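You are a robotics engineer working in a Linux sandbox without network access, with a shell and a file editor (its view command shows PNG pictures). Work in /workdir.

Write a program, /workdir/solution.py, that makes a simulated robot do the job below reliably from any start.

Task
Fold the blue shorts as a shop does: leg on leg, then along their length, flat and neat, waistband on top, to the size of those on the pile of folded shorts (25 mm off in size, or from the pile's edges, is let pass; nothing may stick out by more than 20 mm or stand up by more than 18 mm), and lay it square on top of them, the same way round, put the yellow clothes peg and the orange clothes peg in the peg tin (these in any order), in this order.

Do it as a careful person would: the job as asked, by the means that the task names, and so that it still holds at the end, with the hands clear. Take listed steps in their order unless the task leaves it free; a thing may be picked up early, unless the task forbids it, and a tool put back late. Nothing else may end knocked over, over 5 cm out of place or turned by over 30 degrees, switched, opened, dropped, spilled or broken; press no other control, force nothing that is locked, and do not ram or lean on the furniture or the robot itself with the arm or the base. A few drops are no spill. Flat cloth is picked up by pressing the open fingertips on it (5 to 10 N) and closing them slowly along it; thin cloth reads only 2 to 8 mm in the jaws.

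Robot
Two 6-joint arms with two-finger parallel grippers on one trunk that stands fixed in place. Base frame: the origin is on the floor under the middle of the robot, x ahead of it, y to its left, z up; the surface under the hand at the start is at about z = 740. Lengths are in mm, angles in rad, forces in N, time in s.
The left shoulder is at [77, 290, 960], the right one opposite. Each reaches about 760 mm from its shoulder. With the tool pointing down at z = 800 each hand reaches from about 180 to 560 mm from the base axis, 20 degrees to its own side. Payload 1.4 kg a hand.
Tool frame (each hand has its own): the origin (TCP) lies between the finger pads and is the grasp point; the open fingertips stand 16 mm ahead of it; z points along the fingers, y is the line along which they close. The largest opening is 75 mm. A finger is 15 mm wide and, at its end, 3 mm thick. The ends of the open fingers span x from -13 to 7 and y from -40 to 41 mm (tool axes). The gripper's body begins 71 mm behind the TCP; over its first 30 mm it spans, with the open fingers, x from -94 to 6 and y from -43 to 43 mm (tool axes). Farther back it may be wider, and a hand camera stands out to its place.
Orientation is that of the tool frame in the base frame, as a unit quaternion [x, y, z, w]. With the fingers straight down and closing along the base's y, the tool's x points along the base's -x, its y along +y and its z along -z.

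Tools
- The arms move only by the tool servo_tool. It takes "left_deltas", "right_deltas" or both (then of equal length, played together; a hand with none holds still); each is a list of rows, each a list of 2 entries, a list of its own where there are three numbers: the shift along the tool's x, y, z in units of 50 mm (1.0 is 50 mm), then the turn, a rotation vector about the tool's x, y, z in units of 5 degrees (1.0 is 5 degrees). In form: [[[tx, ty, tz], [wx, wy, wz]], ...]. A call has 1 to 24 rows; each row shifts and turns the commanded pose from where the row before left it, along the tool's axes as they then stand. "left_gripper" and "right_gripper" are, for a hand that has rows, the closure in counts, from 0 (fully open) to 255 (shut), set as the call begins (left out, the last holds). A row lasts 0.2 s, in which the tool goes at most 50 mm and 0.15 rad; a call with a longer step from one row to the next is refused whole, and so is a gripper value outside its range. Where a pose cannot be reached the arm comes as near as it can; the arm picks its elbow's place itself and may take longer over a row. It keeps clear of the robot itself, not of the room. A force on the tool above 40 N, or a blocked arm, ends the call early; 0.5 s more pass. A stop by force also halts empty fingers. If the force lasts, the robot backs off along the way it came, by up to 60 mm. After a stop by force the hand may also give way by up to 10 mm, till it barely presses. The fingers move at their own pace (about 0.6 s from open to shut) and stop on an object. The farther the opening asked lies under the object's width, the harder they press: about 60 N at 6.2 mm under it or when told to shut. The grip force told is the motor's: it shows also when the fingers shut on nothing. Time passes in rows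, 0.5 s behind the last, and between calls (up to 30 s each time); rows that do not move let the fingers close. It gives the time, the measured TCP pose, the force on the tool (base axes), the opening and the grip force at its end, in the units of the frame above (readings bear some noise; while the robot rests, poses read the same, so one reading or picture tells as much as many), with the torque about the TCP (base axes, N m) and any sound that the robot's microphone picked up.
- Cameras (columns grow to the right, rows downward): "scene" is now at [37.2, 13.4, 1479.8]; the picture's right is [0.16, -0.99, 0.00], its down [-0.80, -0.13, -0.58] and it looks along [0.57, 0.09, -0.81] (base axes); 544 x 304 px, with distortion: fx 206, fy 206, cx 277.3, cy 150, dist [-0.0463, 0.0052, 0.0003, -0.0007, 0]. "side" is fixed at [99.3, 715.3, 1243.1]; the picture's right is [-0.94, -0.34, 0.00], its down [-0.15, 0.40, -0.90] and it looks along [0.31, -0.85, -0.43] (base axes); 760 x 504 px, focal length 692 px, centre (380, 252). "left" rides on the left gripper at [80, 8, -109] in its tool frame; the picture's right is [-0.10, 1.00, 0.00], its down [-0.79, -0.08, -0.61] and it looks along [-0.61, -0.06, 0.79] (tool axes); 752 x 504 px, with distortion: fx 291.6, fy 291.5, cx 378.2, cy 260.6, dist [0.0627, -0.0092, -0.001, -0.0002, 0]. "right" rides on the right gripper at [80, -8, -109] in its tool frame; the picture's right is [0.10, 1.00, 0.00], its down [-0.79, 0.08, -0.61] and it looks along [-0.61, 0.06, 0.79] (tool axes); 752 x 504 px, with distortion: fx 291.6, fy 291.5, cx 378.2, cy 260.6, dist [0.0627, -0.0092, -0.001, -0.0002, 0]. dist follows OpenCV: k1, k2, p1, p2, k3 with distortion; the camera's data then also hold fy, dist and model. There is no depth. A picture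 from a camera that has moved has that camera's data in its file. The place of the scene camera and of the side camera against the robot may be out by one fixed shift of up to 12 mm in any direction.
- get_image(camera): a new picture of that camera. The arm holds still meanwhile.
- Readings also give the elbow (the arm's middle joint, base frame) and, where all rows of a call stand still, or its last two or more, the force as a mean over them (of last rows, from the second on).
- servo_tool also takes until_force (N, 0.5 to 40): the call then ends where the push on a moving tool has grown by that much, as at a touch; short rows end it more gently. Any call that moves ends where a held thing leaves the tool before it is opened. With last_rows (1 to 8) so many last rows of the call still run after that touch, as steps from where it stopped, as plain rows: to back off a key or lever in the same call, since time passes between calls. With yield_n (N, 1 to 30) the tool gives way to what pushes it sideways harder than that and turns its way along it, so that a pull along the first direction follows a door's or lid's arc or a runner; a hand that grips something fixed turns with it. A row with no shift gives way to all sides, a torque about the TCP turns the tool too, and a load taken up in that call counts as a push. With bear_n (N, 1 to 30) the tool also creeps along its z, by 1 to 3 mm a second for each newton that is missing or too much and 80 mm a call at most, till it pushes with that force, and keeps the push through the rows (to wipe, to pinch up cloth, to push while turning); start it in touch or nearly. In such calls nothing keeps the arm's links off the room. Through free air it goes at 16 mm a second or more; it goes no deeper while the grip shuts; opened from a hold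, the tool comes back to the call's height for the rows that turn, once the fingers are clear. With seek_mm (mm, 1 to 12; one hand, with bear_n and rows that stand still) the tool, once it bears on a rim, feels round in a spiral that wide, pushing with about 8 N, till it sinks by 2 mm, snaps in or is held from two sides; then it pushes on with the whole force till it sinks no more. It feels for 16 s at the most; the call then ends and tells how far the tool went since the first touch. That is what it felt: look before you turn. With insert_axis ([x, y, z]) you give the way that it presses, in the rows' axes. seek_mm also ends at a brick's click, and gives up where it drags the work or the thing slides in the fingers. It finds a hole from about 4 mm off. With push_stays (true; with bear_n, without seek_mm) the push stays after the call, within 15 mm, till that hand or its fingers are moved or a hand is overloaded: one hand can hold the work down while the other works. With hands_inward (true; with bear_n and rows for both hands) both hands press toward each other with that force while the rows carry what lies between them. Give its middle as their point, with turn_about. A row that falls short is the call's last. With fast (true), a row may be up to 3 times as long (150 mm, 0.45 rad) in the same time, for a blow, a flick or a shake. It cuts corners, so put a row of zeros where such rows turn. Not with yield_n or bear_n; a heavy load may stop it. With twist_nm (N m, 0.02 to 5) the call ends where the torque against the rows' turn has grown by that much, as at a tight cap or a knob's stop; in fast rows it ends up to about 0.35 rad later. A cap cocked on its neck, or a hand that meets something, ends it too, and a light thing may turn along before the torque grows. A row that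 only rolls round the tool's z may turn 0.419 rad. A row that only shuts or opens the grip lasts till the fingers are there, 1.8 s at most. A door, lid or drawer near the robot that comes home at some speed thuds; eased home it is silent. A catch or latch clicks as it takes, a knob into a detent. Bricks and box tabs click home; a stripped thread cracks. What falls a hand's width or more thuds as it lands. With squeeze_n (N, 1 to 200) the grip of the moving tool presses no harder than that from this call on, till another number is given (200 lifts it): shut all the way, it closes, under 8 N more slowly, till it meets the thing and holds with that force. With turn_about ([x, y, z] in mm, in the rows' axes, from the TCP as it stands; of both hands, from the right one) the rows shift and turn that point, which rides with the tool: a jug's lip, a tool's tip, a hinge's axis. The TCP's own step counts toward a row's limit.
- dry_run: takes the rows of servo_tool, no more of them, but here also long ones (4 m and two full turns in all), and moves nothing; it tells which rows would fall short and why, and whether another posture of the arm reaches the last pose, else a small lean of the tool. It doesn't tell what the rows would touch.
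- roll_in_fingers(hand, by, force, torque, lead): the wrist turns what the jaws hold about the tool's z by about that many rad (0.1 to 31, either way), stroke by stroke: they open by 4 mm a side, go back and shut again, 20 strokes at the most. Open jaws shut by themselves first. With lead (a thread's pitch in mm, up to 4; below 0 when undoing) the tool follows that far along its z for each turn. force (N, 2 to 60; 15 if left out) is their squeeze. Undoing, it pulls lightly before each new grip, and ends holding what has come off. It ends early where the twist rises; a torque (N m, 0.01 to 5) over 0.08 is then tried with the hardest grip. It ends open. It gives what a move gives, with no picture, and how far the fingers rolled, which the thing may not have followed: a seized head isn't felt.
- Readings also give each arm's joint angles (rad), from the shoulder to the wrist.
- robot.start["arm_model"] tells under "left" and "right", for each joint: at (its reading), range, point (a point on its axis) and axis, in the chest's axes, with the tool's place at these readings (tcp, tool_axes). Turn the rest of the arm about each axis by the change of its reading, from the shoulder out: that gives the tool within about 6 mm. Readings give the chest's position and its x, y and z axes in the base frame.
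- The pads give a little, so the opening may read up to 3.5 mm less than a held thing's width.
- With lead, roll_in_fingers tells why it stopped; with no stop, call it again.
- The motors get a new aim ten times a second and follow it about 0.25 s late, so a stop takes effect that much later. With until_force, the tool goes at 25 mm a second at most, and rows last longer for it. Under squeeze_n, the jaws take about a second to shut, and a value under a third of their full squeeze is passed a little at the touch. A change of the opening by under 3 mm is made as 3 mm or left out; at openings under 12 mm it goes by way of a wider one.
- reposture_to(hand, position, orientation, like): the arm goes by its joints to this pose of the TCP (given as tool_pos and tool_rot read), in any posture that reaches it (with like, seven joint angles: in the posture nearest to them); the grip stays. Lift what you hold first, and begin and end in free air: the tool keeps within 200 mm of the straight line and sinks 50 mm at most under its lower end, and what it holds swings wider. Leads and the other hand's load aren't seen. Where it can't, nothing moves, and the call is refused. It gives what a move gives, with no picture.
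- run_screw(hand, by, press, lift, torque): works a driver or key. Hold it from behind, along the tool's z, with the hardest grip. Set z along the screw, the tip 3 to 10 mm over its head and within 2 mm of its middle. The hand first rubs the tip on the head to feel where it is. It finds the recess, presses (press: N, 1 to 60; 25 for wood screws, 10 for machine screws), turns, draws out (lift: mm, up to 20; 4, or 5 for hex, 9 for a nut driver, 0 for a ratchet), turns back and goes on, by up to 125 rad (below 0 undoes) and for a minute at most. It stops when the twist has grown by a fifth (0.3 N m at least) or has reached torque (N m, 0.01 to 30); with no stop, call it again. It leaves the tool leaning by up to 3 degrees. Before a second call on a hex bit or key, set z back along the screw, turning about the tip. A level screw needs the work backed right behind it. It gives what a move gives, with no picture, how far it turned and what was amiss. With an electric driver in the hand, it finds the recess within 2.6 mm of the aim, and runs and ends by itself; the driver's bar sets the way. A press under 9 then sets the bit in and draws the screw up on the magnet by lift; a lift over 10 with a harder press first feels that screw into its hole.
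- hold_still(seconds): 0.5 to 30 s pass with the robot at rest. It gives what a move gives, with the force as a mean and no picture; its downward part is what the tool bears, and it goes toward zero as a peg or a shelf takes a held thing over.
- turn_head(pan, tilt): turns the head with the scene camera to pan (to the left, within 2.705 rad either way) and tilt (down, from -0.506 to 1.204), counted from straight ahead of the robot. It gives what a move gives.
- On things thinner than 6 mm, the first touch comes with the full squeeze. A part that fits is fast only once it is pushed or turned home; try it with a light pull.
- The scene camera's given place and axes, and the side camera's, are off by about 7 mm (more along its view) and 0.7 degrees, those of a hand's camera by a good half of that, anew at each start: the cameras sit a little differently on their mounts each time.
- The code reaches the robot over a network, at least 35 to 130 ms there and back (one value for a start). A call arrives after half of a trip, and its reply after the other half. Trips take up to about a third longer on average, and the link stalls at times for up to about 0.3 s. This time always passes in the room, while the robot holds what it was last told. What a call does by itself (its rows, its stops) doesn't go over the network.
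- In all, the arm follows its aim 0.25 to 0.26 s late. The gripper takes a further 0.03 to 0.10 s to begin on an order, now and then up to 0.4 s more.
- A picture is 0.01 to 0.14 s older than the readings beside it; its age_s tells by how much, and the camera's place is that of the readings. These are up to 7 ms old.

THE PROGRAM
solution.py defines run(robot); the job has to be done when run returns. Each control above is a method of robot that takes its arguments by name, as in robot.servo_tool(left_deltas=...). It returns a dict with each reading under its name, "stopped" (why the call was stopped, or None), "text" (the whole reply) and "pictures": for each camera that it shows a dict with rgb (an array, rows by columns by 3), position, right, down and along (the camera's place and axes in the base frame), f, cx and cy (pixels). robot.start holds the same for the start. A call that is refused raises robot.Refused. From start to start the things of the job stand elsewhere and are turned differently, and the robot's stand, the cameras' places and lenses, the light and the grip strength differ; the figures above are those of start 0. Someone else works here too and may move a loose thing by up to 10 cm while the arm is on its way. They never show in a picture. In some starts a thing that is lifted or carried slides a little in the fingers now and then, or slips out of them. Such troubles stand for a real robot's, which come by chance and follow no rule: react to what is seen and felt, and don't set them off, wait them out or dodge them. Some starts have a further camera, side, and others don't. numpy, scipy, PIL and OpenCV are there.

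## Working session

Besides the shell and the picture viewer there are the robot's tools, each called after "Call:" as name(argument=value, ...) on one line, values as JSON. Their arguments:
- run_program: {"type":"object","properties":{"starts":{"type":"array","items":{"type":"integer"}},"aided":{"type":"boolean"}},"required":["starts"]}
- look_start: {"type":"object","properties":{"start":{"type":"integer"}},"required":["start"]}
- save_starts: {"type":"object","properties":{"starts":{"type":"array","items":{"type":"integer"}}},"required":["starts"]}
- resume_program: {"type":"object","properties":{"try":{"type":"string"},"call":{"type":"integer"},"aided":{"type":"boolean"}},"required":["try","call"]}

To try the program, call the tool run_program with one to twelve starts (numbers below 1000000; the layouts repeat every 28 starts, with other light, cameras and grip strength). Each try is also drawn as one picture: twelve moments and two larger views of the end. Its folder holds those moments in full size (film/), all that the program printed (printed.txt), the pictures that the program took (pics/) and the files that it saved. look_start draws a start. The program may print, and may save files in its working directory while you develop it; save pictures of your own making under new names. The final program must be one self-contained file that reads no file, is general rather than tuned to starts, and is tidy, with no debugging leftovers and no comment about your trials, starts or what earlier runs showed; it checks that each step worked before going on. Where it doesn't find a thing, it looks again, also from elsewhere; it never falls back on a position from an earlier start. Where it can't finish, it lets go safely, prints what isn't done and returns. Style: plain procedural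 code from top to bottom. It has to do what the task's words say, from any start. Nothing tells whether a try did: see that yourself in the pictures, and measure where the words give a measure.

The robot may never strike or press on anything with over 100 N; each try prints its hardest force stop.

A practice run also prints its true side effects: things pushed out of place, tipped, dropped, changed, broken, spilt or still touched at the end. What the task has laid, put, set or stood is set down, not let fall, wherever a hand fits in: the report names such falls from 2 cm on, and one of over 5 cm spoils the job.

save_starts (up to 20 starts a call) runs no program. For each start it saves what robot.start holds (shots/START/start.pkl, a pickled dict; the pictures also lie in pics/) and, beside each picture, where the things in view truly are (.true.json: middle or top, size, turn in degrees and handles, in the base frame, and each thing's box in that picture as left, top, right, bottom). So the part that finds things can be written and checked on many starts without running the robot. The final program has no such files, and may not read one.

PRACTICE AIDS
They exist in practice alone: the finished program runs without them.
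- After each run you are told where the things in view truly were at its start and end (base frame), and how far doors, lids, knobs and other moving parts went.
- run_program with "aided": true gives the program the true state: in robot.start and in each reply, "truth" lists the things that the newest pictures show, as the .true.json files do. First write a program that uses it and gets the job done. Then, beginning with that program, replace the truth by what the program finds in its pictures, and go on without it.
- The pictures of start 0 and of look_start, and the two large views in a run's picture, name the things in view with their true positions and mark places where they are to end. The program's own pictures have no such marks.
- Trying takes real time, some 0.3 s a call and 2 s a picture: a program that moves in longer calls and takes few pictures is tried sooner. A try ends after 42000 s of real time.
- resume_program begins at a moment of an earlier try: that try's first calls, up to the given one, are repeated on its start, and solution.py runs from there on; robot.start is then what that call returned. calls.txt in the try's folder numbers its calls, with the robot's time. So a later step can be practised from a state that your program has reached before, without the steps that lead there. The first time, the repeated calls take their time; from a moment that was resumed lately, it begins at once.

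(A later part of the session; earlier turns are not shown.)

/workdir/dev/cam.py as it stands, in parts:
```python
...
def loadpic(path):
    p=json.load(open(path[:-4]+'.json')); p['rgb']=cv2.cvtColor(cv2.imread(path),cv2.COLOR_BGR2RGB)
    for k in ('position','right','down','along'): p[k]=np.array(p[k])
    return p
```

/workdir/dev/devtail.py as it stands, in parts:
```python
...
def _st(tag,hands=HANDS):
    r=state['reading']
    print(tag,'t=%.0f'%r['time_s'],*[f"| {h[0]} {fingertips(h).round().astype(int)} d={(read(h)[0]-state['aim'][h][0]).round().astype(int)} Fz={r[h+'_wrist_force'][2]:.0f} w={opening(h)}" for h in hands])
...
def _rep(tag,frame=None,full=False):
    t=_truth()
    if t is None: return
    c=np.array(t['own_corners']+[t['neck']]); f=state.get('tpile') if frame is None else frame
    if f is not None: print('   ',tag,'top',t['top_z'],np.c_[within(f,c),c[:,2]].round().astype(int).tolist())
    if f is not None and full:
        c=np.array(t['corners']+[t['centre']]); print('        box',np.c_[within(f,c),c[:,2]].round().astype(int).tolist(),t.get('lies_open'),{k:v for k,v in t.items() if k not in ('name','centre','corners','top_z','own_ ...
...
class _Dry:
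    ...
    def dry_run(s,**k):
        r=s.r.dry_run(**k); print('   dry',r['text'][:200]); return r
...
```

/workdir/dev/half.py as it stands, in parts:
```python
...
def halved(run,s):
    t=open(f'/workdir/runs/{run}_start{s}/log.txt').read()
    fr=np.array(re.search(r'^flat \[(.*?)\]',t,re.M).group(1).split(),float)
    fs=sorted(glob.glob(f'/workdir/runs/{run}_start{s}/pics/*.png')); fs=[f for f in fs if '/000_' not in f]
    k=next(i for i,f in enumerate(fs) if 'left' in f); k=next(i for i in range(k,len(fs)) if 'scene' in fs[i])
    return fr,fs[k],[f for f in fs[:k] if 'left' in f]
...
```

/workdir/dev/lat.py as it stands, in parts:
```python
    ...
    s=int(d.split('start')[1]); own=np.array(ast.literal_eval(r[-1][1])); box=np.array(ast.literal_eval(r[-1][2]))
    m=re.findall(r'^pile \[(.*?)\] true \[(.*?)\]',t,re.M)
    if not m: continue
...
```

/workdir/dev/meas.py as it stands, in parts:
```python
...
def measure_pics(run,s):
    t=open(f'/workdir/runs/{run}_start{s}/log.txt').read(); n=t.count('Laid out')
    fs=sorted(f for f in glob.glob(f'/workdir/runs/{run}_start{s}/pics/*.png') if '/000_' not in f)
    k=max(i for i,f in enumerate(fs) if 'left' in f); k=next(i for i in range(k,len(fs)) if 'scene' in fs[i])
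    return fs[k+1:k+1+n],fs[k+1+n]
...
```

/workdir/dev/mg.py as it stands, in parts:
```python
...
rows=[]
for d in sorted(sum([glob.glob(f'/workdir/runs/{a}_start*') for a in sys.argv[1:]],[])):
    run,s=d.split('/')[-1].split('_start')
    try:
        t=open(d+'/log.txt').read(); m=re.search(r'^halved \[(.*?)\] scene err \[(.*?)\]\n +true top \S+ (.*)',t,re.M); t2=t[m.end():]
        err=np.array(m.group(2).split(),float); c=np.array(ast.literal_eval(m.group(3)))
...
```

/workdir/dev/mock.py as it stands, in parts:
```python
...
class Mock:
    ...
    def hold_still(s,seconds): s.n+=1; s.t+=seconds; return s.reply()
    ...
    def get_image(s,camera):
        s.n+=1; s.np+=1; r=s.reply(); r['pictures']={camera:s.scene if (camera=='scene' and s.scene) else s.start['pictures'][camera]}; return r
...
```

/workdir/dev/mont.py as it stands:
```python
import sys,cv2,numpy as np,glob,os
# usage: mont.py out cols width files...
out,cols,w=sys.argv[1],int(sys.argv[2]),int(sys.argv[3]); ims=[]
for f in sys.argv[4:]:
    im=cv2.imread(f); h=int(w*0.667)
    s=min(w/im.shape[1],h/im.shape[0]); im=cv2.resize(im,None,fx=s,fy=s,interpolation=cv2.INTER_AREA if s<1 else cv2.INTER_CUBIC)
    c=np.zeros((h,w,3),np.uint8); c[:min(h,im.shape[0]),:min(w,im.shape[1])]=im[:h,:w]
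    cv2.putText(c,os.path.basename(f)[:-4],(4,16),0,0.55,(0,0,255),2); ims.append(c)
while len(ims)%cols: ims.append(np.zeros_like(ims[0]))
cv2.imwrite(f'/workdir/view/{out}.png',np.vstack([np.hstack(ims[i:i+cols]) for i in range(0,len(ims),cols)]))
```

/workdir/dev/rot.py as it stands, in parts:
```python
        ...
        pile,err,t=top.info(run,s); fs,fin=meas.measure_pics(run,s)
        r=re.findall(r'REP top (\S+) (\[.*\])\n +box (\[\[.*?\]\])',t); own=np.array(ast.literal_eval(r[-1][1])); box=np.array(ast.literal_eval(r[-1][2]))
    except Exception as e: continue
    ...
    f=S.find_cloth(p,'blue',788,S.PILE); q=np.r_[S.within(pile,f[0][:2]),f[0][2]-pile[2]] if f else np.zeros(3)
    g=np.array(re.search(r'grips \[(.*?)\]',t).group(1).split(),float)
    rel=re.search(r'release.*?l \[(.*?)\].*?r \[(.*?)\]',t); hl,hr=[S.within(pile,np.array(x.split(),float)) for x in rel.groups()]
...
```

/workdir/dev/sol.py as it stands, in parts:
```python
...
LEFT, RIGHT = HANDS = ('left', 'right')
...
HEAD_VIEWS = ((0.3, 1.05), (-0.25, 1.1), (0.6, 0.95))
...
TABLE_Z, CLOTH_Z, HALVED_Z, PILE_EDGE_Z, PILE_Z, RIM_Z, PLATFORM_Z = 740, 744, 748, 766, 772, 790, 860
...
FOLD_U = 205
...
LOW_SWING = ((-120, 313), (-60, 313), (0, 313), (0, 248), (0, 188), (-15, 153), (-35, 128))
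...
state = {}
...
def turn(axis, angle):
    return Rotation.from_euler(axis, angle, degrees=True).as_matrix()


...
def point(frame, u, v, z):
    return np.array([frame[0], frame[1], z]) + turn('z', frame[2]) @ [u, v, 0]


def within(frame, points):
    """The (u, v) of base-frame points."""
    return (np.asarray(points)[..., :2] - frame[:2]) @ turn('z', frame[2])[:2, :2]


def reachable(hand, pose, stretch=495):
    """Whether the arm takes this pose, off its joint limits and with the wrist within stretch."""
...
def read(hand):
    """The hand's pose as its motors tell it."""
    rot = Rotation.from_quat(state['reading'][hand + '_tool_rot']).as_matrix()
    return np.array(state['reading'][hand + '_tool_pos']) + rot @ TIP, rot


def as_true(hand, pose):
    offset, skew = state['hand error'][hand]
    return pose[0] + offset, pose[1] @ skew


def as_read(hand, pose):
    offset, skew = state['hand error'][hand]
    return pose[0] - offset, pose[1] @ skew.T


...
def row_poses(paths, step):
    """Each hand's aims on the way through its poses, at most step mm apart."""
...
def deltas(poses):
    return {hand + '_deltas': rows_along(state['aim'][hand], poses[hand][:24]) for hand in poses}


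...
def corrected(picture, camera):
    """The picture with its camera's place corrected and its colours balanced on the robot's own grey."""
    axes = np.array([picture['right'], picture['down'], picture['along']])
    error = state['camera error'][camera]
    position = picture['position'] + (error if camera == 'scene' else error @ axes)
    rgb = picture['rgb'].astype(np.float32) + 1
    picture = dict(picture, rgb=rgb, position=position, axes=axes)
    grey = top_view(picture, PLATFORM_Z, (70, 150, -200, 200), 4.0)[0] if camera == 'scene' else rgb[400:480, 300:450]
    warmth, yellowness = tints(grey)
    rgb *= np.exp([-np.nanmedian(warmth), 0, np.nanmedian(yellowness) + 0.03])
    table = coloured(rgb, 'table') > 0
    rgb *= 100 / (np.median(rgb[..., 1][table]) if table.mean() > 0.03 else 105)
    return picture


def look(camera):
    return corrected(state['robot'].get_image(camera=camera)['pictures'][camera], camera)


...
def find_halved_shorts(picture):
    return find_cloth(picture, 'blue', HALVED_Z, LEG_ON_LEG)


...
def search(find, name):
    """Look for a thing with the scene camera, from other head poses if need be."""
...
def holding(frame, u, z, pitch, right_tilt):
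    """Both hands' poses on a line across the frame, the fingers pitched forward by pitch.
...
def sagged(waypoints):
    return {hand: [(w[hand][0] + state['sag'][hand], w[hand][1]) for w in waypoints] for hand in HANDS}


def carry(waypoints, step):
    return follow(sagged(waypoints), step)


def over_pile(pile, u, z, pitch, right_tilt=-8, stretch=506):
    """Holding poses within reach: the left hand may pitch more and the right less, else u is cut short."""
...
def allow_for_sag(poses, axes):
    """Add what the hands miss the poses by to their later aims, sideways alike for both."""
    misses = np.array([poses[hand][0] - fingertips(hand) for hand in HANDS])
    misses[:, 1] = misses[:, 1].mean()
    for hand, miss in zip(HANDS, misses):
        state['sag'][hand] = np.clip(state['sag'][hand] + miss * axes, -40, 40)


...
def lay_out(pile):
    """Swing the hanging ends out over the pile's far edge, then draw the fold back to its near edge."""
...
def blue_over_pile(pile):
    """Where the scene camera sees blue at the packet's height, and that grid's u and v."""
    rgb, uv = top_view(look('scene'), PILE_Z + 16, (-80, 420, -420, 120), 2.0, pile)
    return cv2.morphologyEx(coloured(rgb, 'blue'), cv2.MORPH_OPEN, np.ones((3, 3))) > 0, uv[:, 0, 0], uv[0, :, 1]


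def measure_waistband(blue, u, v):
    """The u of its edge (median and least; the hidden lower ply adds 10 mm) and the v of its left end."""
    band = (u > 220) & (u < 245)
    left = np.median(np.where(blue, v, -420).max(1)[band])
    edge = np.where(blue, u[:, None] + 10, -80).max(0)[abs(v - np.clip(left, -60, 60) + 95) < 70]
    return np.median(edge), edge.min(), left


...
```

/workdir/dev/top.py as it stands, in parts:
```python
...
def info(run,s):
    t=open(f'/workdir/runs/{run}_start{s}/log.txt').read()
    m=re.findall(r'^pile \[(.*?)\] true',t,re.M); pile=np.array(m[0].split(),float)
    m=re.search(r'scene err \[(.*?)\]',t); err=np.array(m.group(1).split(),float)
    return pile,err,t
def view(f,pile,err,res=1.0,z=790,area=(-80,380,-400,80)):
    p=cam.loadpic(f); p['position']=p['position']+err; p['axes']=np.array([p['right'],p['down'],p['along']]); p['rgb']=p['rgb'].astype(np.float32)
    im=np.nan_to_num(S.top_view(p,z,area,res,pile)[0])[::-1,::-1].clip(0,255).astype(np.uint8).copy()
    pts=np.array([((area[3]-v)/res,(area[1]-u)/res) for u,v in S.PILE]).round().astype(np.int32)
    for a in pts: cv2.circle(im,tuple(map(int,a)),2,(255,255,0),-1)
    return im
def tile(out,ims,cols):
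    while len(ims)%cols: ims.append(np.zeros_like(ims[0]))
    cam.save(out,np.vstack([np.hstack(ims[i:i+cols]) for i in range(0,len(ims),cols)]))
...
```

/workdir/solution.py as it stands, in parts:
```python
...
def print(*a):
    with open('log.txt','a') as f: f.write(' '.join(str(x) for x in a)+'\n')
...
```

View /workdir/view/a.png

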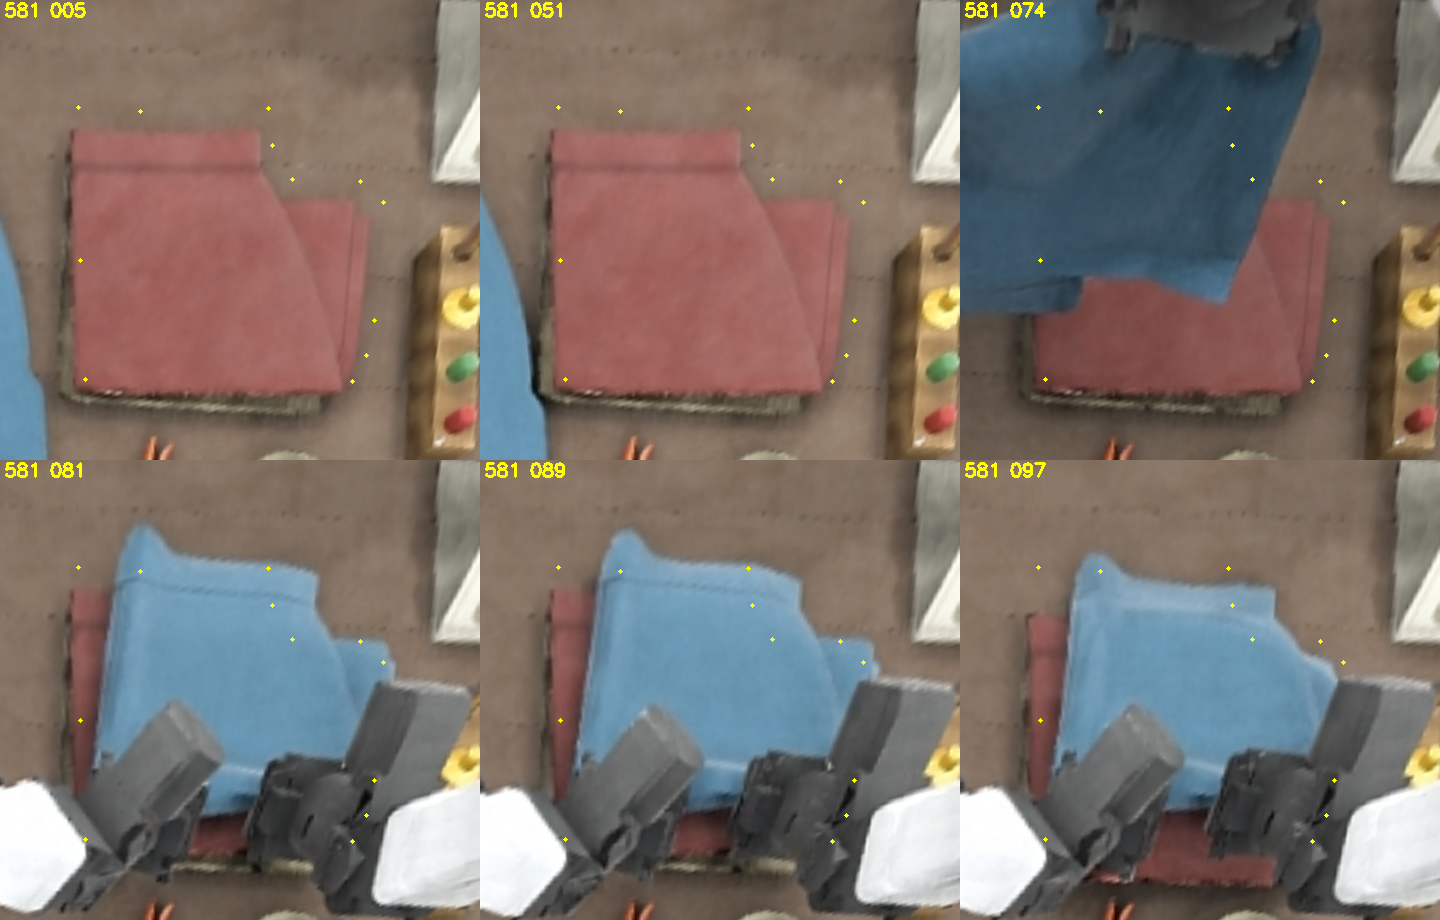

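```bash
cd /workdir; sed -n '58,90p' runs/034_start581/calls.txt | tr '\n' ';' | sed 's/ s servo_tool//g'; cat > dev/r4.py <<'E'
def run(robot):
    r=robot.get_image(camera='scene')
    for c in ('left','right'): robot.get_image(camera=c)
    try: robot.get_image(camera='side')
    except Exception: pass
    h=robot.hold_still(seconds=0.5)
    with open('log.txt','w') as f:
        print([(t['name'],t.get('centre')) for t in r['truth'] if 'shorts' in t['name']],{k:v for k,v in robot.start.items() if k.endswith(('pos','force','width'))},file=f)
E
cp dev/r4.py solution.py
```

```text
58 67.4;59 72.5;60 73.8;61 75.7;62 77.7;63 77.7 s get_image;64 80.4;65 81.9;66 82.0 s dry_run;67 84.3;68 86.1;69 86.1 s get_image;70 88.6;71 90.2;72 91.8;73 91.8 s dry_run;74 94.0;75 95.9;76 96.0 s get_image;77 98.4;78 100.0;79 101.6;80 101.7 s dry_run;81 104.2;82 106.0;83 106.1 s get_image;84 107.5;85 108.5;86 109.3;87 110.7;88 112.2;89 113.4;90 116.2;
```

Call:
resume_program(try="034_start581", call=81, aided=true)

```text
start 581: the program ran to its end; ended at 106 s after 5 calls; force stops 0; side effects: line shorts is still touched; picture: runs/035_start581/film.png
truly, at the start (base frame, mm): blue shorts middle [553.0, 210.0, 743.0], its own corners (two of the hem, then the upper outer ends) [[315.0, -107.0, 746.0], [315.0, 527.0, 746.0], [795.0, 408.0, 747.0], [794.0, 15.0, 750.0]], the middle of its top edge [795.0, 210.0, 743.0], 100% lying open; yellow clothes peg middle [351.0, -143.0, 748.0], turned 14.0 degrees; peg tin top [353.0, -331.0, 744.0], turned -83.0 degrees; orange clothes peg middle [392.0, -205.0, 748.0], turned -17.0 degrees; peg tin middle [353.0, -331.0, 765.0], turned -83.0 degrees; folded red shorts middle [611.0, -267.0, 764.0], turned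 -88.0 degrees; red stopper middle [443.0, -495.0, 785.0], turned -90.0 degrees; folded beige shorts middle [604.0, -262.0, 748.0], turned -90.0 degrees; green stopper middle [495.0, -495.0, 785.0], turned -90.0 degrees
truly, at the end (base frame, mm): blue shorts middle [678.0, -267.0, 788.0], its own corners (two of the hem, then the upper outer ends) [[724.0, -417.0, 741.0], [676.0, -421.0, 741.0], [812.0, -360.0, 756.0], [815.0, -343.0, 744.0]], the middle of its top edge [846.0, -171.0, 753.0], 27% lying open; yellow clothes peg middle [352.0, -146.0, 748.0], turned 8.0 degrees; peg tin top [353.0, -331.0, 744.0], turned -83.0 degrees; orange clothes peg middle [392.0, -205.0, 748.0], turned -17.0 degrees; folded red shorts middle [611.0, -267.0, 764.0], turned -88.0 degrees; folded beige shorts middle [604.0, -262.0, 748.0], turned -90.0 degrees; cruet post middle [615.0, -495.0, 806.0], turned -90.0 degrees; mustard lid middle [556.0, -495.0, 774.0], turned -90.0 degrees; red stopper middle [443.0, -495.0, 785.0], turned -90.0 degrees; peg tin middle [353.0, -331.0, 765.0], turned -83.0 degrees; gallery plate middle [575.0, -632.0, 748.0], turned -90.0 degrees; cruet set leaflet middle [818.0, -700.0, 873.0], turned -90.0 degrees
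```

```bash
cd /workdir; d=$(ls -d runs/*_start581 | tail -1); cat $d/log.txt; ls $d/pics; python dev/mont.py a 2 700 $(ls $d/pics/*.png | tail -4)
```

```text
[('blue shorts', [678.0, -267.0, 788.0]), ('folded red shorts', [611.0, -267.0, 764.0]), ('folded beige shorts', [604.0, -262.0, 748.0])] {'left_tool_pos': [580.0, -152.4, 820.2], 'left_wrist_force': [6.7, -7.1, -3.5], 'left_grip_width': 5.3, 'left_gripper_force': 60.2, 'right_tool_pos': [574.5, -361.3, 869.2], 'right_wrist_force': [3.3, -0.2, -0.2], 'right_grip_width': 7.0, 'right_gripper_force': 22.2}
100_scene.json
100_scene.png
101_left.json
101_left.png
102_right.json
102_right.png
103_side.json
103_side.png
```

View /workdir/view/a.png

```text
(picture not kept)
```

```bash
cd /workdir/dev; cat > hm.py <<'E'
"""hm.py runs: hem edge seen at each lay-out against the truth"""
import sys,re,glob,ast,numpy as np,cv2,cam,top,sol as S
rows=[];ims=[]
for d in sorted(sum([glob.glob(f'/workdir/runs/{a}_start*') for a in sys.argv[1:]],[])):
    run,s=d.split('/')[-1].split('_start')
    try: pile,err,t=top.info(run,s)
    except Exception: continue
    reps=re.findall(r'REP top (\S+) (\[.*\])',t)[:-1]
    fs=sorted(glob.glob(d+'/pics/*.png')); k=[i for i,f in enumerate(fs) if 'right' in f and '/000' not in f]
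    k=next(i for i in k if 'scene' in fs[i+1] and 'scene' in fs[i+2]); fs=fs[k+2:k+2+len(reps)]
    S.state['camera error']={'scene':err}
    for f,(z,c) in zip(fs,reps):
        p=S.corrected(cam.loadpic(f),'scene'); S.look=lambda c:p
        blue,u,v=S.blue_over_pile(pile); c=ast.literal_eval(c)
        e=np.where(blue,u[:,None],-80).max(0)
        rows.append((c[0][0],f'{run} {s} L{int(s)%28:<2d} hem {c[0][:2]} {c[1][:2]} seen',[int(np.median(e[abs(v-a)<6])) for a in (-240,-255,-270,-285,-300)],f,pile,err,s))
rows.sort(key=lambda r:r[0])
for r in rows[:16]+rows[16::5]: print(r[1],r[2])
for r in rows[:12]:
    im=top.view(r[3],r[4],r[5],1.5); cv2.putText(im,r[6],(4,16),0,0.6,(255,255,0),2); ims.append(im)
top.tile('a',ims,4)
E
python hm.py 025 027 028 034
```

```text
028 543 L11 hem [36, -93] [36, -307] seen [-80, -80, -80, -80, -80]
028 543 L11 hem [84, -92] [26, -316] seen [-80, -80, -80, -80, -80]
034 598 L10 hem [94, -285] [81, -259] seen [182, 169, 160, 152, 144]
025 458 L10 hem [96, -276] [-2, -293] seen [142, 137, 126, 16, -80]
028 543 L11 hem [133, -74] [49, -315] seen [128, 108, -80, -80, -80]
025 462 L14 hem [163, -289] [139, -288] seen [196, 188, 182, 179, 170]
025 486 L10 hem [168, -303] [79, -271] seen [178, 173, 168, 163, -80]
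025 450 L2  hem [175, -314] [164, -311] seen [180, 178, 178, 176, 172]
034 570 L10 hem [177, -309] [149, -284] seen [194, 186, 178, 174, -80]
027 530 L26 hem [179, -324] [132, -328] seen [184, 182, 178, 176, 178]
027 515 L11 hem [180, -340] [125, -314] seen [194, 189, 186, 180, 170]
027 511 L7  hem [183, -307] [141, -292] seen [194, 191, 186, 186, 174]
034 572 L12 hem [183, -329] [167, -303] seen [192, 190, 186, 183, 180]
034 599 L11 hem [187, -334] [138, -320] seen [196, 192, 190, 185, 180]
027 511 L7  hem [188, -294] [145, -280] seen [188, 186, 188, 184, -80]
028 556 L24 hem [188, -304] [162, -286] seen [204, 204, 200, 195, -80]
025 474 L26 hem [189, -310] [165, -280] seen [186, 184, 182, 180, -80]
027 508 L4  hem [193, -320] [148, -296] seen [196, 196, 194, 192, 190]
027 511 L7  hem [198, -328] [187, -331] seen [200, 198, 196, 194, 192]
027 523 L19 hem [202, -310] [196, -302] seen [196, 198, 200, 204, 204]
028 549 L17 hem [204, -331] [208, -323] seen [212, 210, 210, 206, 204]
028 554 L22 hem [209, -330] [195, -322] seen [212, 210, 208, 206, 202]
027 520 L16 hem [212, -333] [195, -319] seen [204, 202, 200, 195, -80]
034 586 L26 hem [218, -314] [193, -317] seen [208, 208, 208, 210, 204]
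027 525 L21 hem [225, -274] [168, -295] seen [220, 220, 168, 157, -80]
```

View /workdir/view/a.png

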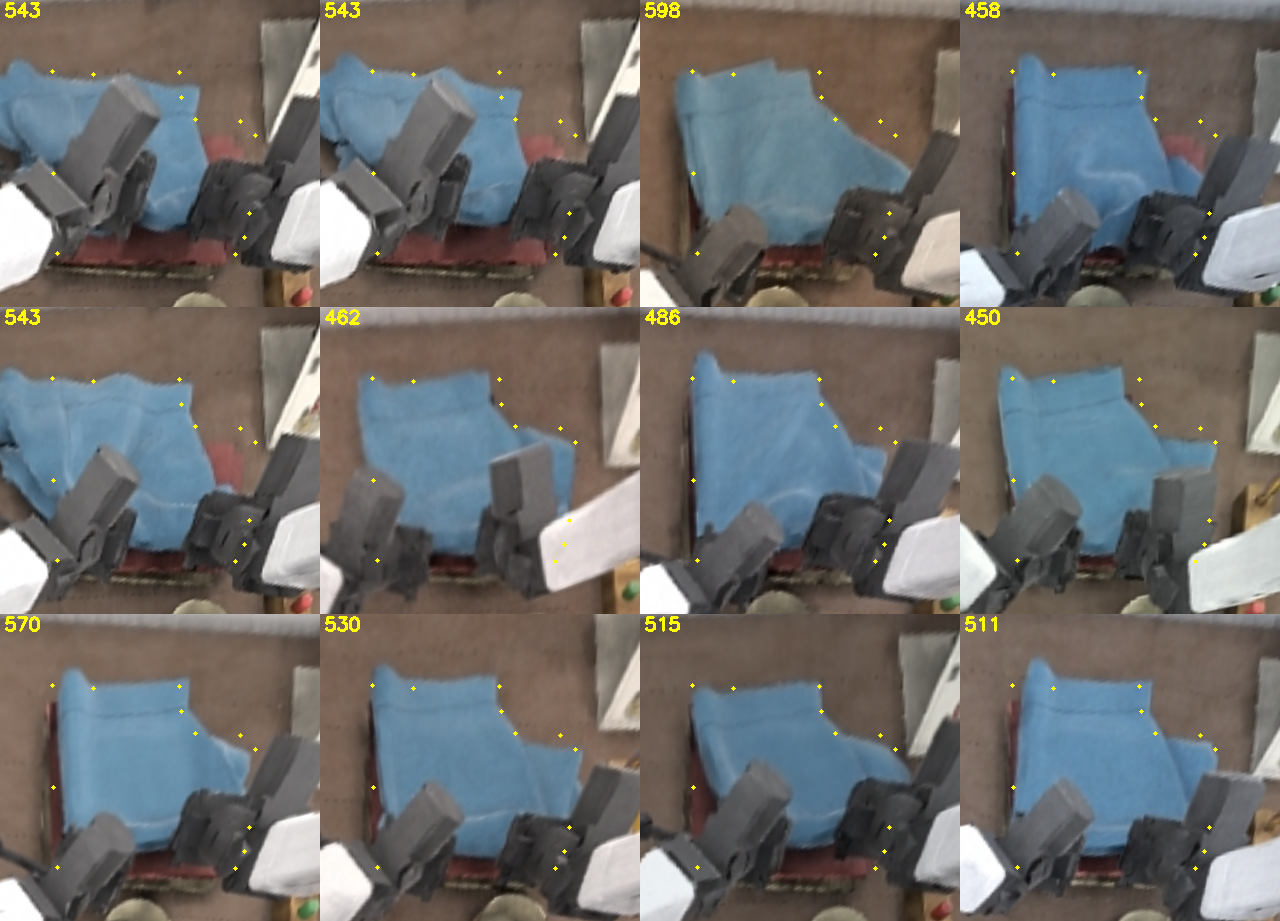

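```bash
cd /workdir/dev; sed -n '54,72p' ../runs/034_start598/calls.txt | tr '\n' ';' | sed 's/ s servo_tool//g'; cat > mkh.py <<'E'
"""mkh.py run start: print a literal of the state at the hang"""
import sys,re,numpy as np,cam,half,sol as S
from scipy.spatial.transform import Rotation as R
run,s=sys.argv[1:3]; t=open(f'/workdir/runs/{run}_start{s}/log.txt').read(); A=lambda x:np.array(x.split(),float)
m=re.search(r'^halved \[(.*?)\] scene err \[(.*?)\]',t,re.M); err=A(m.group(2)); t2=t[m.end():t.index('\nhang')]
S.state['camera error']={'scene':err}
frame,_,edge=S.find_halved_shorts(S.corrected(cam.loadpic(half.halved(run,s)[1]),'scene')); L=S.within(frame,edge)
frame=np.array([*S.point(frame,0,np.median(L[(abs(L[:,0]-225)<25)&(L[:,1]>-100),1]),0)[:2],frame[2]])
E={c:{h:[A(x).tolist() for x in re.findall(rf'locate {h} {c} \w+ \[(.*?)\] \[(.*?)\]',t2)[-1]] for h in S.HANDS} for c in ('red','blue')}
S.state['hand error']={h:(np.array(E['red'][h][0]),R.from_rotvec(E['red'][h][1],degrees=True).as_matrix()) for h in S.HANDS}
S.state['grips']={'left':-25,'right':-242}
tilt=next((k for k in (15,20,25,30) if S.reachable('right',S.as_read('right',S.holding(frame,S.FOLD_U,835,0,k)['right']))),35)
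g=A(re.search(r'grips \[(.*?)\]',t).group(1)).tolist(); pile=A(re.search(r'^pile \[(.*?)\]',t,re.M).group(1)).tolist()
print('H=',dict(frame=frame.round(1).tolist(),E=E,tilt=tilt,grips=g,pile=pile,err=err.tolist()))
E
cat > r5.py <<'E'


# ---- resume harness: from the hang
def set_errors(c): state['hand error']={h:(np.array(H['E'][c][h][0]),Rotation.from_rotvec(H['E'][c][h][1],degrees=True).as_matrix()) for h in HANDS}
def begin(robot):
    state.update({'robot': _Dry(robot), 'reading': robot.hold_still(seconds=0.5), 'head': HEAD_VIEWS[0],
                  'camera error': {camera: np.zeros(3) for camera in ('scene', *HANDS)}})
    state['camera error']['scene']=np.array(H['err']); state['grips']=dict(zip(HANDS,H['grips'])); state['sag']={h:np.zeros(3) for h in HANDS}
    set_errors('blue'); p=holding(np.array(H['frame'])-[0,110,0],FOLD_U,1090,45,H['tilt']-15)
    state['aim']={h:as_read(h,p[h]) for h in HANDS}; set_errors('red'); _st('hang'); look('scene')
    return np.array(H['pile'])
def again(pile):
    state['sag'] = {hand: sag * [0, 1, 0] for hand, sag in state['sag'].items()}
    carry([over_pile(pile, 40, 900, 70), over_pile(pile, 40, 1080, 85)], 35)
def run(robot):
    global LONG_SWING
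    try:
        pile=begin(robot); print('reach',within(pile, over_pile(pile, 220, 962, 85)[LEFT][0]))
        for k,sw in enumerate(VARIANTS):
            if k: again(pile)
            LONG_SWING=sw; print('VARIANT',sw); lay_out(pile); print('   seen',measure_waistband(*blue_over_pile(pile)))
    except Exception: print(traceback.format_exc())
E
cat > v1.py <<'E'
B=LONG_SWING
def sc(k): return tuple((round(u*k) if i<5 else u,h) for i,(u,h) in enumerate(B))
VARIANTS=[B,sc(1.14),((-56, 361), (-129, 337), (-275, 356), (-165, 352), (-40, 345), (-5, 205), (-8, 70), (-30, 60)),B,sc(1.14)]
E
(cat sol.py devtail.py; python mkh.py 034 598; cat v1.py r5.py) > ../solution.py; grep '^H=' ../solution.py
```

```text
54 63.2;55 64.0;56 64.8;57 69.8;58 71.2;59 73.0;60 75.0;61 75.1 s get_image;62 77.8;63 79.5;64 79.6 s dry_run;65 82.2;66 83.6;67 83.8 s get_image;68 85.2;69 86.0;70 86.9;71 92.5;72 94.1;H= {'frame': [284.5, 134.7, -2.2], 'E': {'red': {'left': [[-15.0, 18.0, 16.0], [-5.1, -4.0, -2.0]], 'right': [[5.0, 16.0, 4.0], [5.7, 0.9, 2.0]]}, 'blue': {'left': [[-11.0, -3.0, -1.0], [-4.3, -0.9, -2.4]], 'right': [[20.0, 28.0, -6.0], [2.0, 1.7, -3.3]]}}, 'tilt': 15, 'grips': [-24.5, -247.5], 'pile': [540.6, -154.9, 3.0], 'err': [-1.6, -0.2, -3.1]}
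```

Call:
resume_program(try="034_start598", call=60, aided=true)

```text
start 598: the program ran to its end; ended at 125 s after 36 calls; force stops 0; side effects: line shorts is still touched; picture: runs/036_start598/film.png
truly, at the start (base frame, mm): blue shorts middle [553.0, 160.0, 743.0], its own corners (two of the hem, then the upper outer ends) [[315.0, -157.0, 746.0], [315.0, 477.0, 746.0], [795.0, 358.0, 747.0], [794.0, -35.0, 750.0]], the middle of its top edge [795.0, 160.0, 743.0], 100% lying open; yellow clothes peg middle [377.0, -183.0, 748.0], turned 7.0 degrees; peg tin top [443.0, -288.0, 744.0], turned -108.0 degrees; orange clothes peg middle [320.0, -256.0, 748.0], turned 3.0 degrees; peg tin middle [443.0, -288.0, 765.0], turned -108.0 degrees
truly, at the end (base frame, mm): blue shorts middle [658.0, -282.0, 788.0], its own corners (two of the hem, then the upper outer ends) [[621.0, -443.0, 773.0], [602.0, -413.0, 773.0], [822.0, -310.0, 778.0], [839.0, -264.0, 764.0]], the middle of its top edge [786.0, -121.0, 785.0], 29% lying open; yellow clothes peg middle [382.0, -200.0, 748.0], turned 6.0 degrees; peg tin top [443.0, -288.0, 744.0], turned -108.0 degrees; orange clothes peg middle [320.0, -256.0, 748.0], turned 3.0 degrees; mustard lid middle [556.0, -545.0, 774.0], turned -90.0 degrees; cruet post middle [615.0, -545.0, 806.0], turned -90.0 degrees; folded beige shorts middle [677.0, -300.0, 748.0], turned -89.0 degrees; folded red shorts middle [683.0, -305.0, 764.0], turned -87.0 degrees; green stopper middle [495.0, -545.0, 785.0], turned -90.0 degrees; peg tin middle [443.0, -288.0, 765.0], turned -108.0 degrees; red stopper middle [443.0, -545.0, 785.0], turned -90.0 degrees; gallery plate middle [575.0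, -682.0, 748.0], turned -90.0 degrees; mustard pot middle [435.0, -655.0, 762.0], turned -90.0 degrees; cruet set leaflet middle [818.0, -750.0, 873.0], turned -90.0 degrees
```

```bash
cd /workdir; d=$(ls -d runs/*_start598 | tail -1); grep -v 'box\|dry' $d/log.txt | cut -c1-170
```

```text
hang t=76 | l [ 476   11 1090] d=[ -8  -2 -17] Fz=-6 w=8.2 | r [ 464 -232 1082] d=[ -1  11 -18] Fz=-3 w=6.6
reach [100.  -24.5]
VARIANT ((-56, 361), (-129, 337), (-258, 356), (-165, 352), (-53, 359), (-5, 238), (-11, 104), (-45, 72))
sag t=79 | l [ 583 -177 1111] d=[ -3   0 -22] Fz=-4 w=7.8 | r [ 594 -399 1121] d=[ -4   1 -12] Fz=0 w=6.2
sag t=84 | l [ 573 -176  812] d=[  3   3 -12] Fz=-4 w=7.4 | r [ 589 -399  818] d=[8 2 4] Fz=-2 w=5.1
    REP top 842.0 [[84, -289, 773], [61, -265, 774], [286, -191, 777], [305, -141, 761], [267, -2, 798]]
   seen (np.float64(282.0), np.float64(276.0), np.float64(18.0))
VARIANT ((-64, 361), (-147, 337), (-294, 356), (-188, 352), (-60, 359), (-5, 238), (-11, 104), (-45, 72))
sag t=89 | l [ 578 -187 1090] d=[  0  -7 -43] Fz=-3 w=7.4 | r [ 593 -399 1101] d=[  3   4 -32] Fz=-4 w=5.1
sag t=95 | l [ 571 -177  830] d=[  1  -1 -12] Fz=-1 w=7.0 | r [ 587 -398  834] d=[5 1 0] Fz=-2 w=4.3
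    REP top 856.0 [[69, -297, 773], [50, -263, 774], [275, -179, 779], [290, -139, 774], [253, 11, 791]]
   seen (np.float64(274.0), np.float64(260.0), np.float64(26.0))
VARIANT ((-56, 361), (-129, 337), (-275, 356), (-165, 352), (-40, 345), (-5, 205), (-8, 70), (-30, 60))
sag t=99 | l [ 586 -184 1086] d=[  1  -7 -47] Fz=-4 w=7.0 | r [ 599 -395 1103] d=[  1   5 -30] Fz=-4 w=4.3
sag t=105 | l [ 574 -178  836] d=[ 4 -1 -6] Fz=-3 w=6.6 | r [ 593 -397  841] d=[12  2  8] Fz=-1 w=3.9
    REP top 863.0 [[36, -300, 769], [3, -284, 768], [185, -157, 778], [191, -104, 777], [152, 30, 762]]
   seen (np.float64(140.0), np.float64(138.0), np.float64(-420.0))
VARIANT ((-56, 361), (-129, 337), (-258, 356), (-165, 352), (-53, 359), (-5, 238), (-11, 104), (-45, 72))
sag t=109 | l [ 586 -186 1085] d=[  0  -9 -48] Fz=-5 w=6.6 | r [ 599 -396 1102] d=[  1   4 -31] Fz=-4 w=3.5
sag t=115 | l [ 573 -177  843] d=[ 4 -1  1] Fz=0 w=6.2 | r [ 589 -395  835] d=[8 4 2] Fz=-2 w=3.5
    REP top 856.0 [[75, -285, 773], [67, -238, 773], [283, -179, 778], [305, -129, 764], [262, 11, 793]]
   seen (np.float64(278.0), np.float64(270.0), np.float64(28.0))
VARIANT ((-64, 361), (-147, 337), (-294, 356), (-188, 352), (-60, 359), (-5, 238), (-11, 104), (-45, 72))
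sag t=119 | l [ 578 -185 1087] d=[  0  -6 -46] Fz=-4 w=6.2 | r [ 590 -396 1102] d=[  0   5 -31] Fz=-5 w=3.1
sag t=125 | l [ 572 -179  834] d=[ 2 -2 -8] Fz=-2 w=6.2 | r [ 589 -397  833] d=[7 3 0] Fz=-1 w=3.1
    REP top 853.0 [[70, -293, 773], [52, -262, 773], [278, -170, 778], [297, -125, 764], [251, 20, 785]]
   seen (np.float64(274.0), np.float64(258.0), np.float64(35.0))
```

```bash
cd /workdir/dev; cat > v1.py <<'E'
VARIANTS=[LONG_SWING]
def lay_out(pile):
    reach = within(pile, over_pile(pile, 220, 962, 85)[LEFT][0])[0]
    far, swing = (reach, LOW_SWING) if reach > 215 else (min(reach, 150), LONG_SWING)

    def swung(u, height, stretch=506, lead=0):
        poses = over_pile(pile, far + u, PILE_Z + height, np.interp(height, [70, 200, 300], [70, 85, 90]), -8, stretch)
        poses[RIGHT] = (poses[RIGHT][0] + turn('z', pile[2]) @ [lead, lead ** 2 / 440, 0], poses[RIGHT][1])
        return poses

    ready = swung(*swing[0])
    carry([ready] * 4, 40)
    allow_for_sag(ready, [0, 1, 1])
    carry([ready] * 5, 40)
    for stretch in range(506, 470, -6):
        path = [swung(u, height, stretch, lead) for (u, height), lead in zip(swing[1:], LEADS)]
        if 'every row is in reach' in state['robot'].dry_run(**deltas(row_poses(sagged(path), 149)))['text']:
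            break
    carry(path, 149); _st('swung'); look('scene'); _rep('swung')
    near = over_pile(pile, 28, PILE_Z + 30, 50)
    carry([over_pile(pile, min(far - 50, 85), PILE_Z + 60, 55), near], 20)
    allow_for_sag(near, [1, 1, 1])
LEADS=[0,0,0,15,40,55,60]
E
(cat sol.py devtail.py; python mkh.py 034 598; cat v1.py r5.py) > ../solution.py
```

```text
(no output)
```

Call:
resume_program(try="034_start598", call=60, aided=true)

```text
start 598: the program ran to its end; ended at 85 s after 9 calls; force stops 0; side effects: line shorts is still touched; picture: runs/037_start598/film.png
truly, at the start (base frame, mm): blue shorts middle [553.0, 160.0, 743.0], its own corners (two of the hem, then the upper outer ends) [[315.0, -157.0, 746.0], [315.0, 477.0, 746.0], [795.0, 358.0, 747.0], [794.0, -35.0, 750.0]], the middle of its top edge [795.0, 160.0, 743.0], 100% lying open; yellow clothes peg middle [377.0, -183.0, 748.0], turned 7.0 degrees; peg tin top [443.0, -288.0, 744.0], turned -108.0 degrees; orange clothes peg middle [320.0, -256.0, 748.0], turned 3.0 degrees; peg tin middle [443.0, -288.0, 765.0], turned -108.0 degrees
truly, at the end (base frame, mm): blue shorts middle [680.0, -281.0, 786.0], its own corners (two of the hem, then the upper outer ends) [[667.0, -418.0, 773.0], [646.0, -387.0, 773.0], [841.0, -311.0, 770.0], [854.0, -260.0, 763.0]], the middle of its top edge [799.0, -120.0, 785.0], 30% lying open; yellow clothes peg middle [382.0, -200.0, 748.0], turned 6.0 degrees; peg tin top [443.0, -288.0, 744.0], turned -108.0 degrees; orange clothes peg middle [320.0, -256.0, 748.0], turned 3.0 degrees; cruet post middle [615.0, -545.0, 806.0], turned -90.0 degrees; folded beige shorts middle [677.0, -300.0, 748.0], turned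 -89.0 degrees; folded red shorts middle [683.0, -305.0, 764.0], turned -87.0 degrees; green stopper middle [495.0, -545.0, 785.0], turned -90.0 degrees; peg tin middle [443.0, -288.0, 765.0], turned -108.0 degrees; red stopper middle [443.0, -545.0, 785.0], turned -90.0 degrees; gallery plate middle [575.0, -682.0, 748.0], turned -90.0 degrees; cruet set leaflet middle [818.0, -750.0, 873.0], turned -90.0 degrees
```

```bash
cd /workdir; d=$(ls -d runs/*_start598 | tail -1); grep -v 'box' $d/log.txt | cut -c1-170; python dev/mont.py a 2 700 $(ls $d/pics/*scene.png | tail -3)
```

```text
hang t=76 | l [ 476   11 1090] d=[ -8  -2 -17] Fz=-6 w=8.2 | r [ 464 -232 1082] d=[ -1  11 -18] Fz=-3 w=6.6
reach [100.  -24.5]
VARIANT ((-56, 361), (-129, 337), (-258, 356), (-165, 352), (-53, 359), (-5, 238), (-11, 104), (-45, 72))
sag t=79 | l [ 583 -177 1109] d=[ -3   0 -24] Fz=-4 w=7.8 | r [ 594 -397 1121] d=[ -4   2 -12] Fz=0 w=6.2
   dry every row is in reach
swung t=83 | l [ 594 -175  834] d=[ -3   3 -34] Fz=-5 w=7.4 | r [ 666 -389  848] d=[-2  0 -8] Fz=-2 w=5.9
    swung top 871.0 [[126, -272, 773], [104, -238, 775], [309, -158, 750], [320, -109, 743], [272, 30, 775]]
sag t=85 | l [ 574 -174  812] d=[  4   5 -13] Fz=-4 w=7.4 | r [ 592 -394  818] d=[10  8  4] Fz=-2 w=5.1
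    REP top 840.0 [[117, -270, 773], [98, -238, 773], [296, -172, 771], [312, -122, 763], [265, 21, 785]]
   seen (np.float64(286.0), np.float64(272.0), np.float64(36.0))
```

```bash
cd /workdir/runs; python - <<'E'
import cv2,glob,numpy as np,sys
sys.path.insert(0,'/workdir/dev')
import os
ims=[]
for s in (598,570,571,599):
    fs=sorted(glob.glob(f'034_start{s}/pics/*.png')); k=[i for i,f in enumerate(fs) if 'right' in f and '/000' not in f]
    k=next(i for i in k if 'scene' in fs[i+1] and 'scene' in fs[i+2])
    for f,box in ((fs[k+1],(270,20,470,160)),(fs[k],None)):
        im=cv2.imread(f)
        if box: im=im[box[1]:box[3],box[0]:box[2]]
        im=cv2.resize(im,(450,315),interpolation=cv2.INTER_CUBIC); cv2.putText(im,str(s),(4,16),0,0.6,(0,0,255),2); ims.append(im)
cv2.imwrite('/workdir/view/a.png',np.vstack([np.hstack(ims[0::2]),np.hstack(ims[1::2])]))
E
```

```text
(no output)
```

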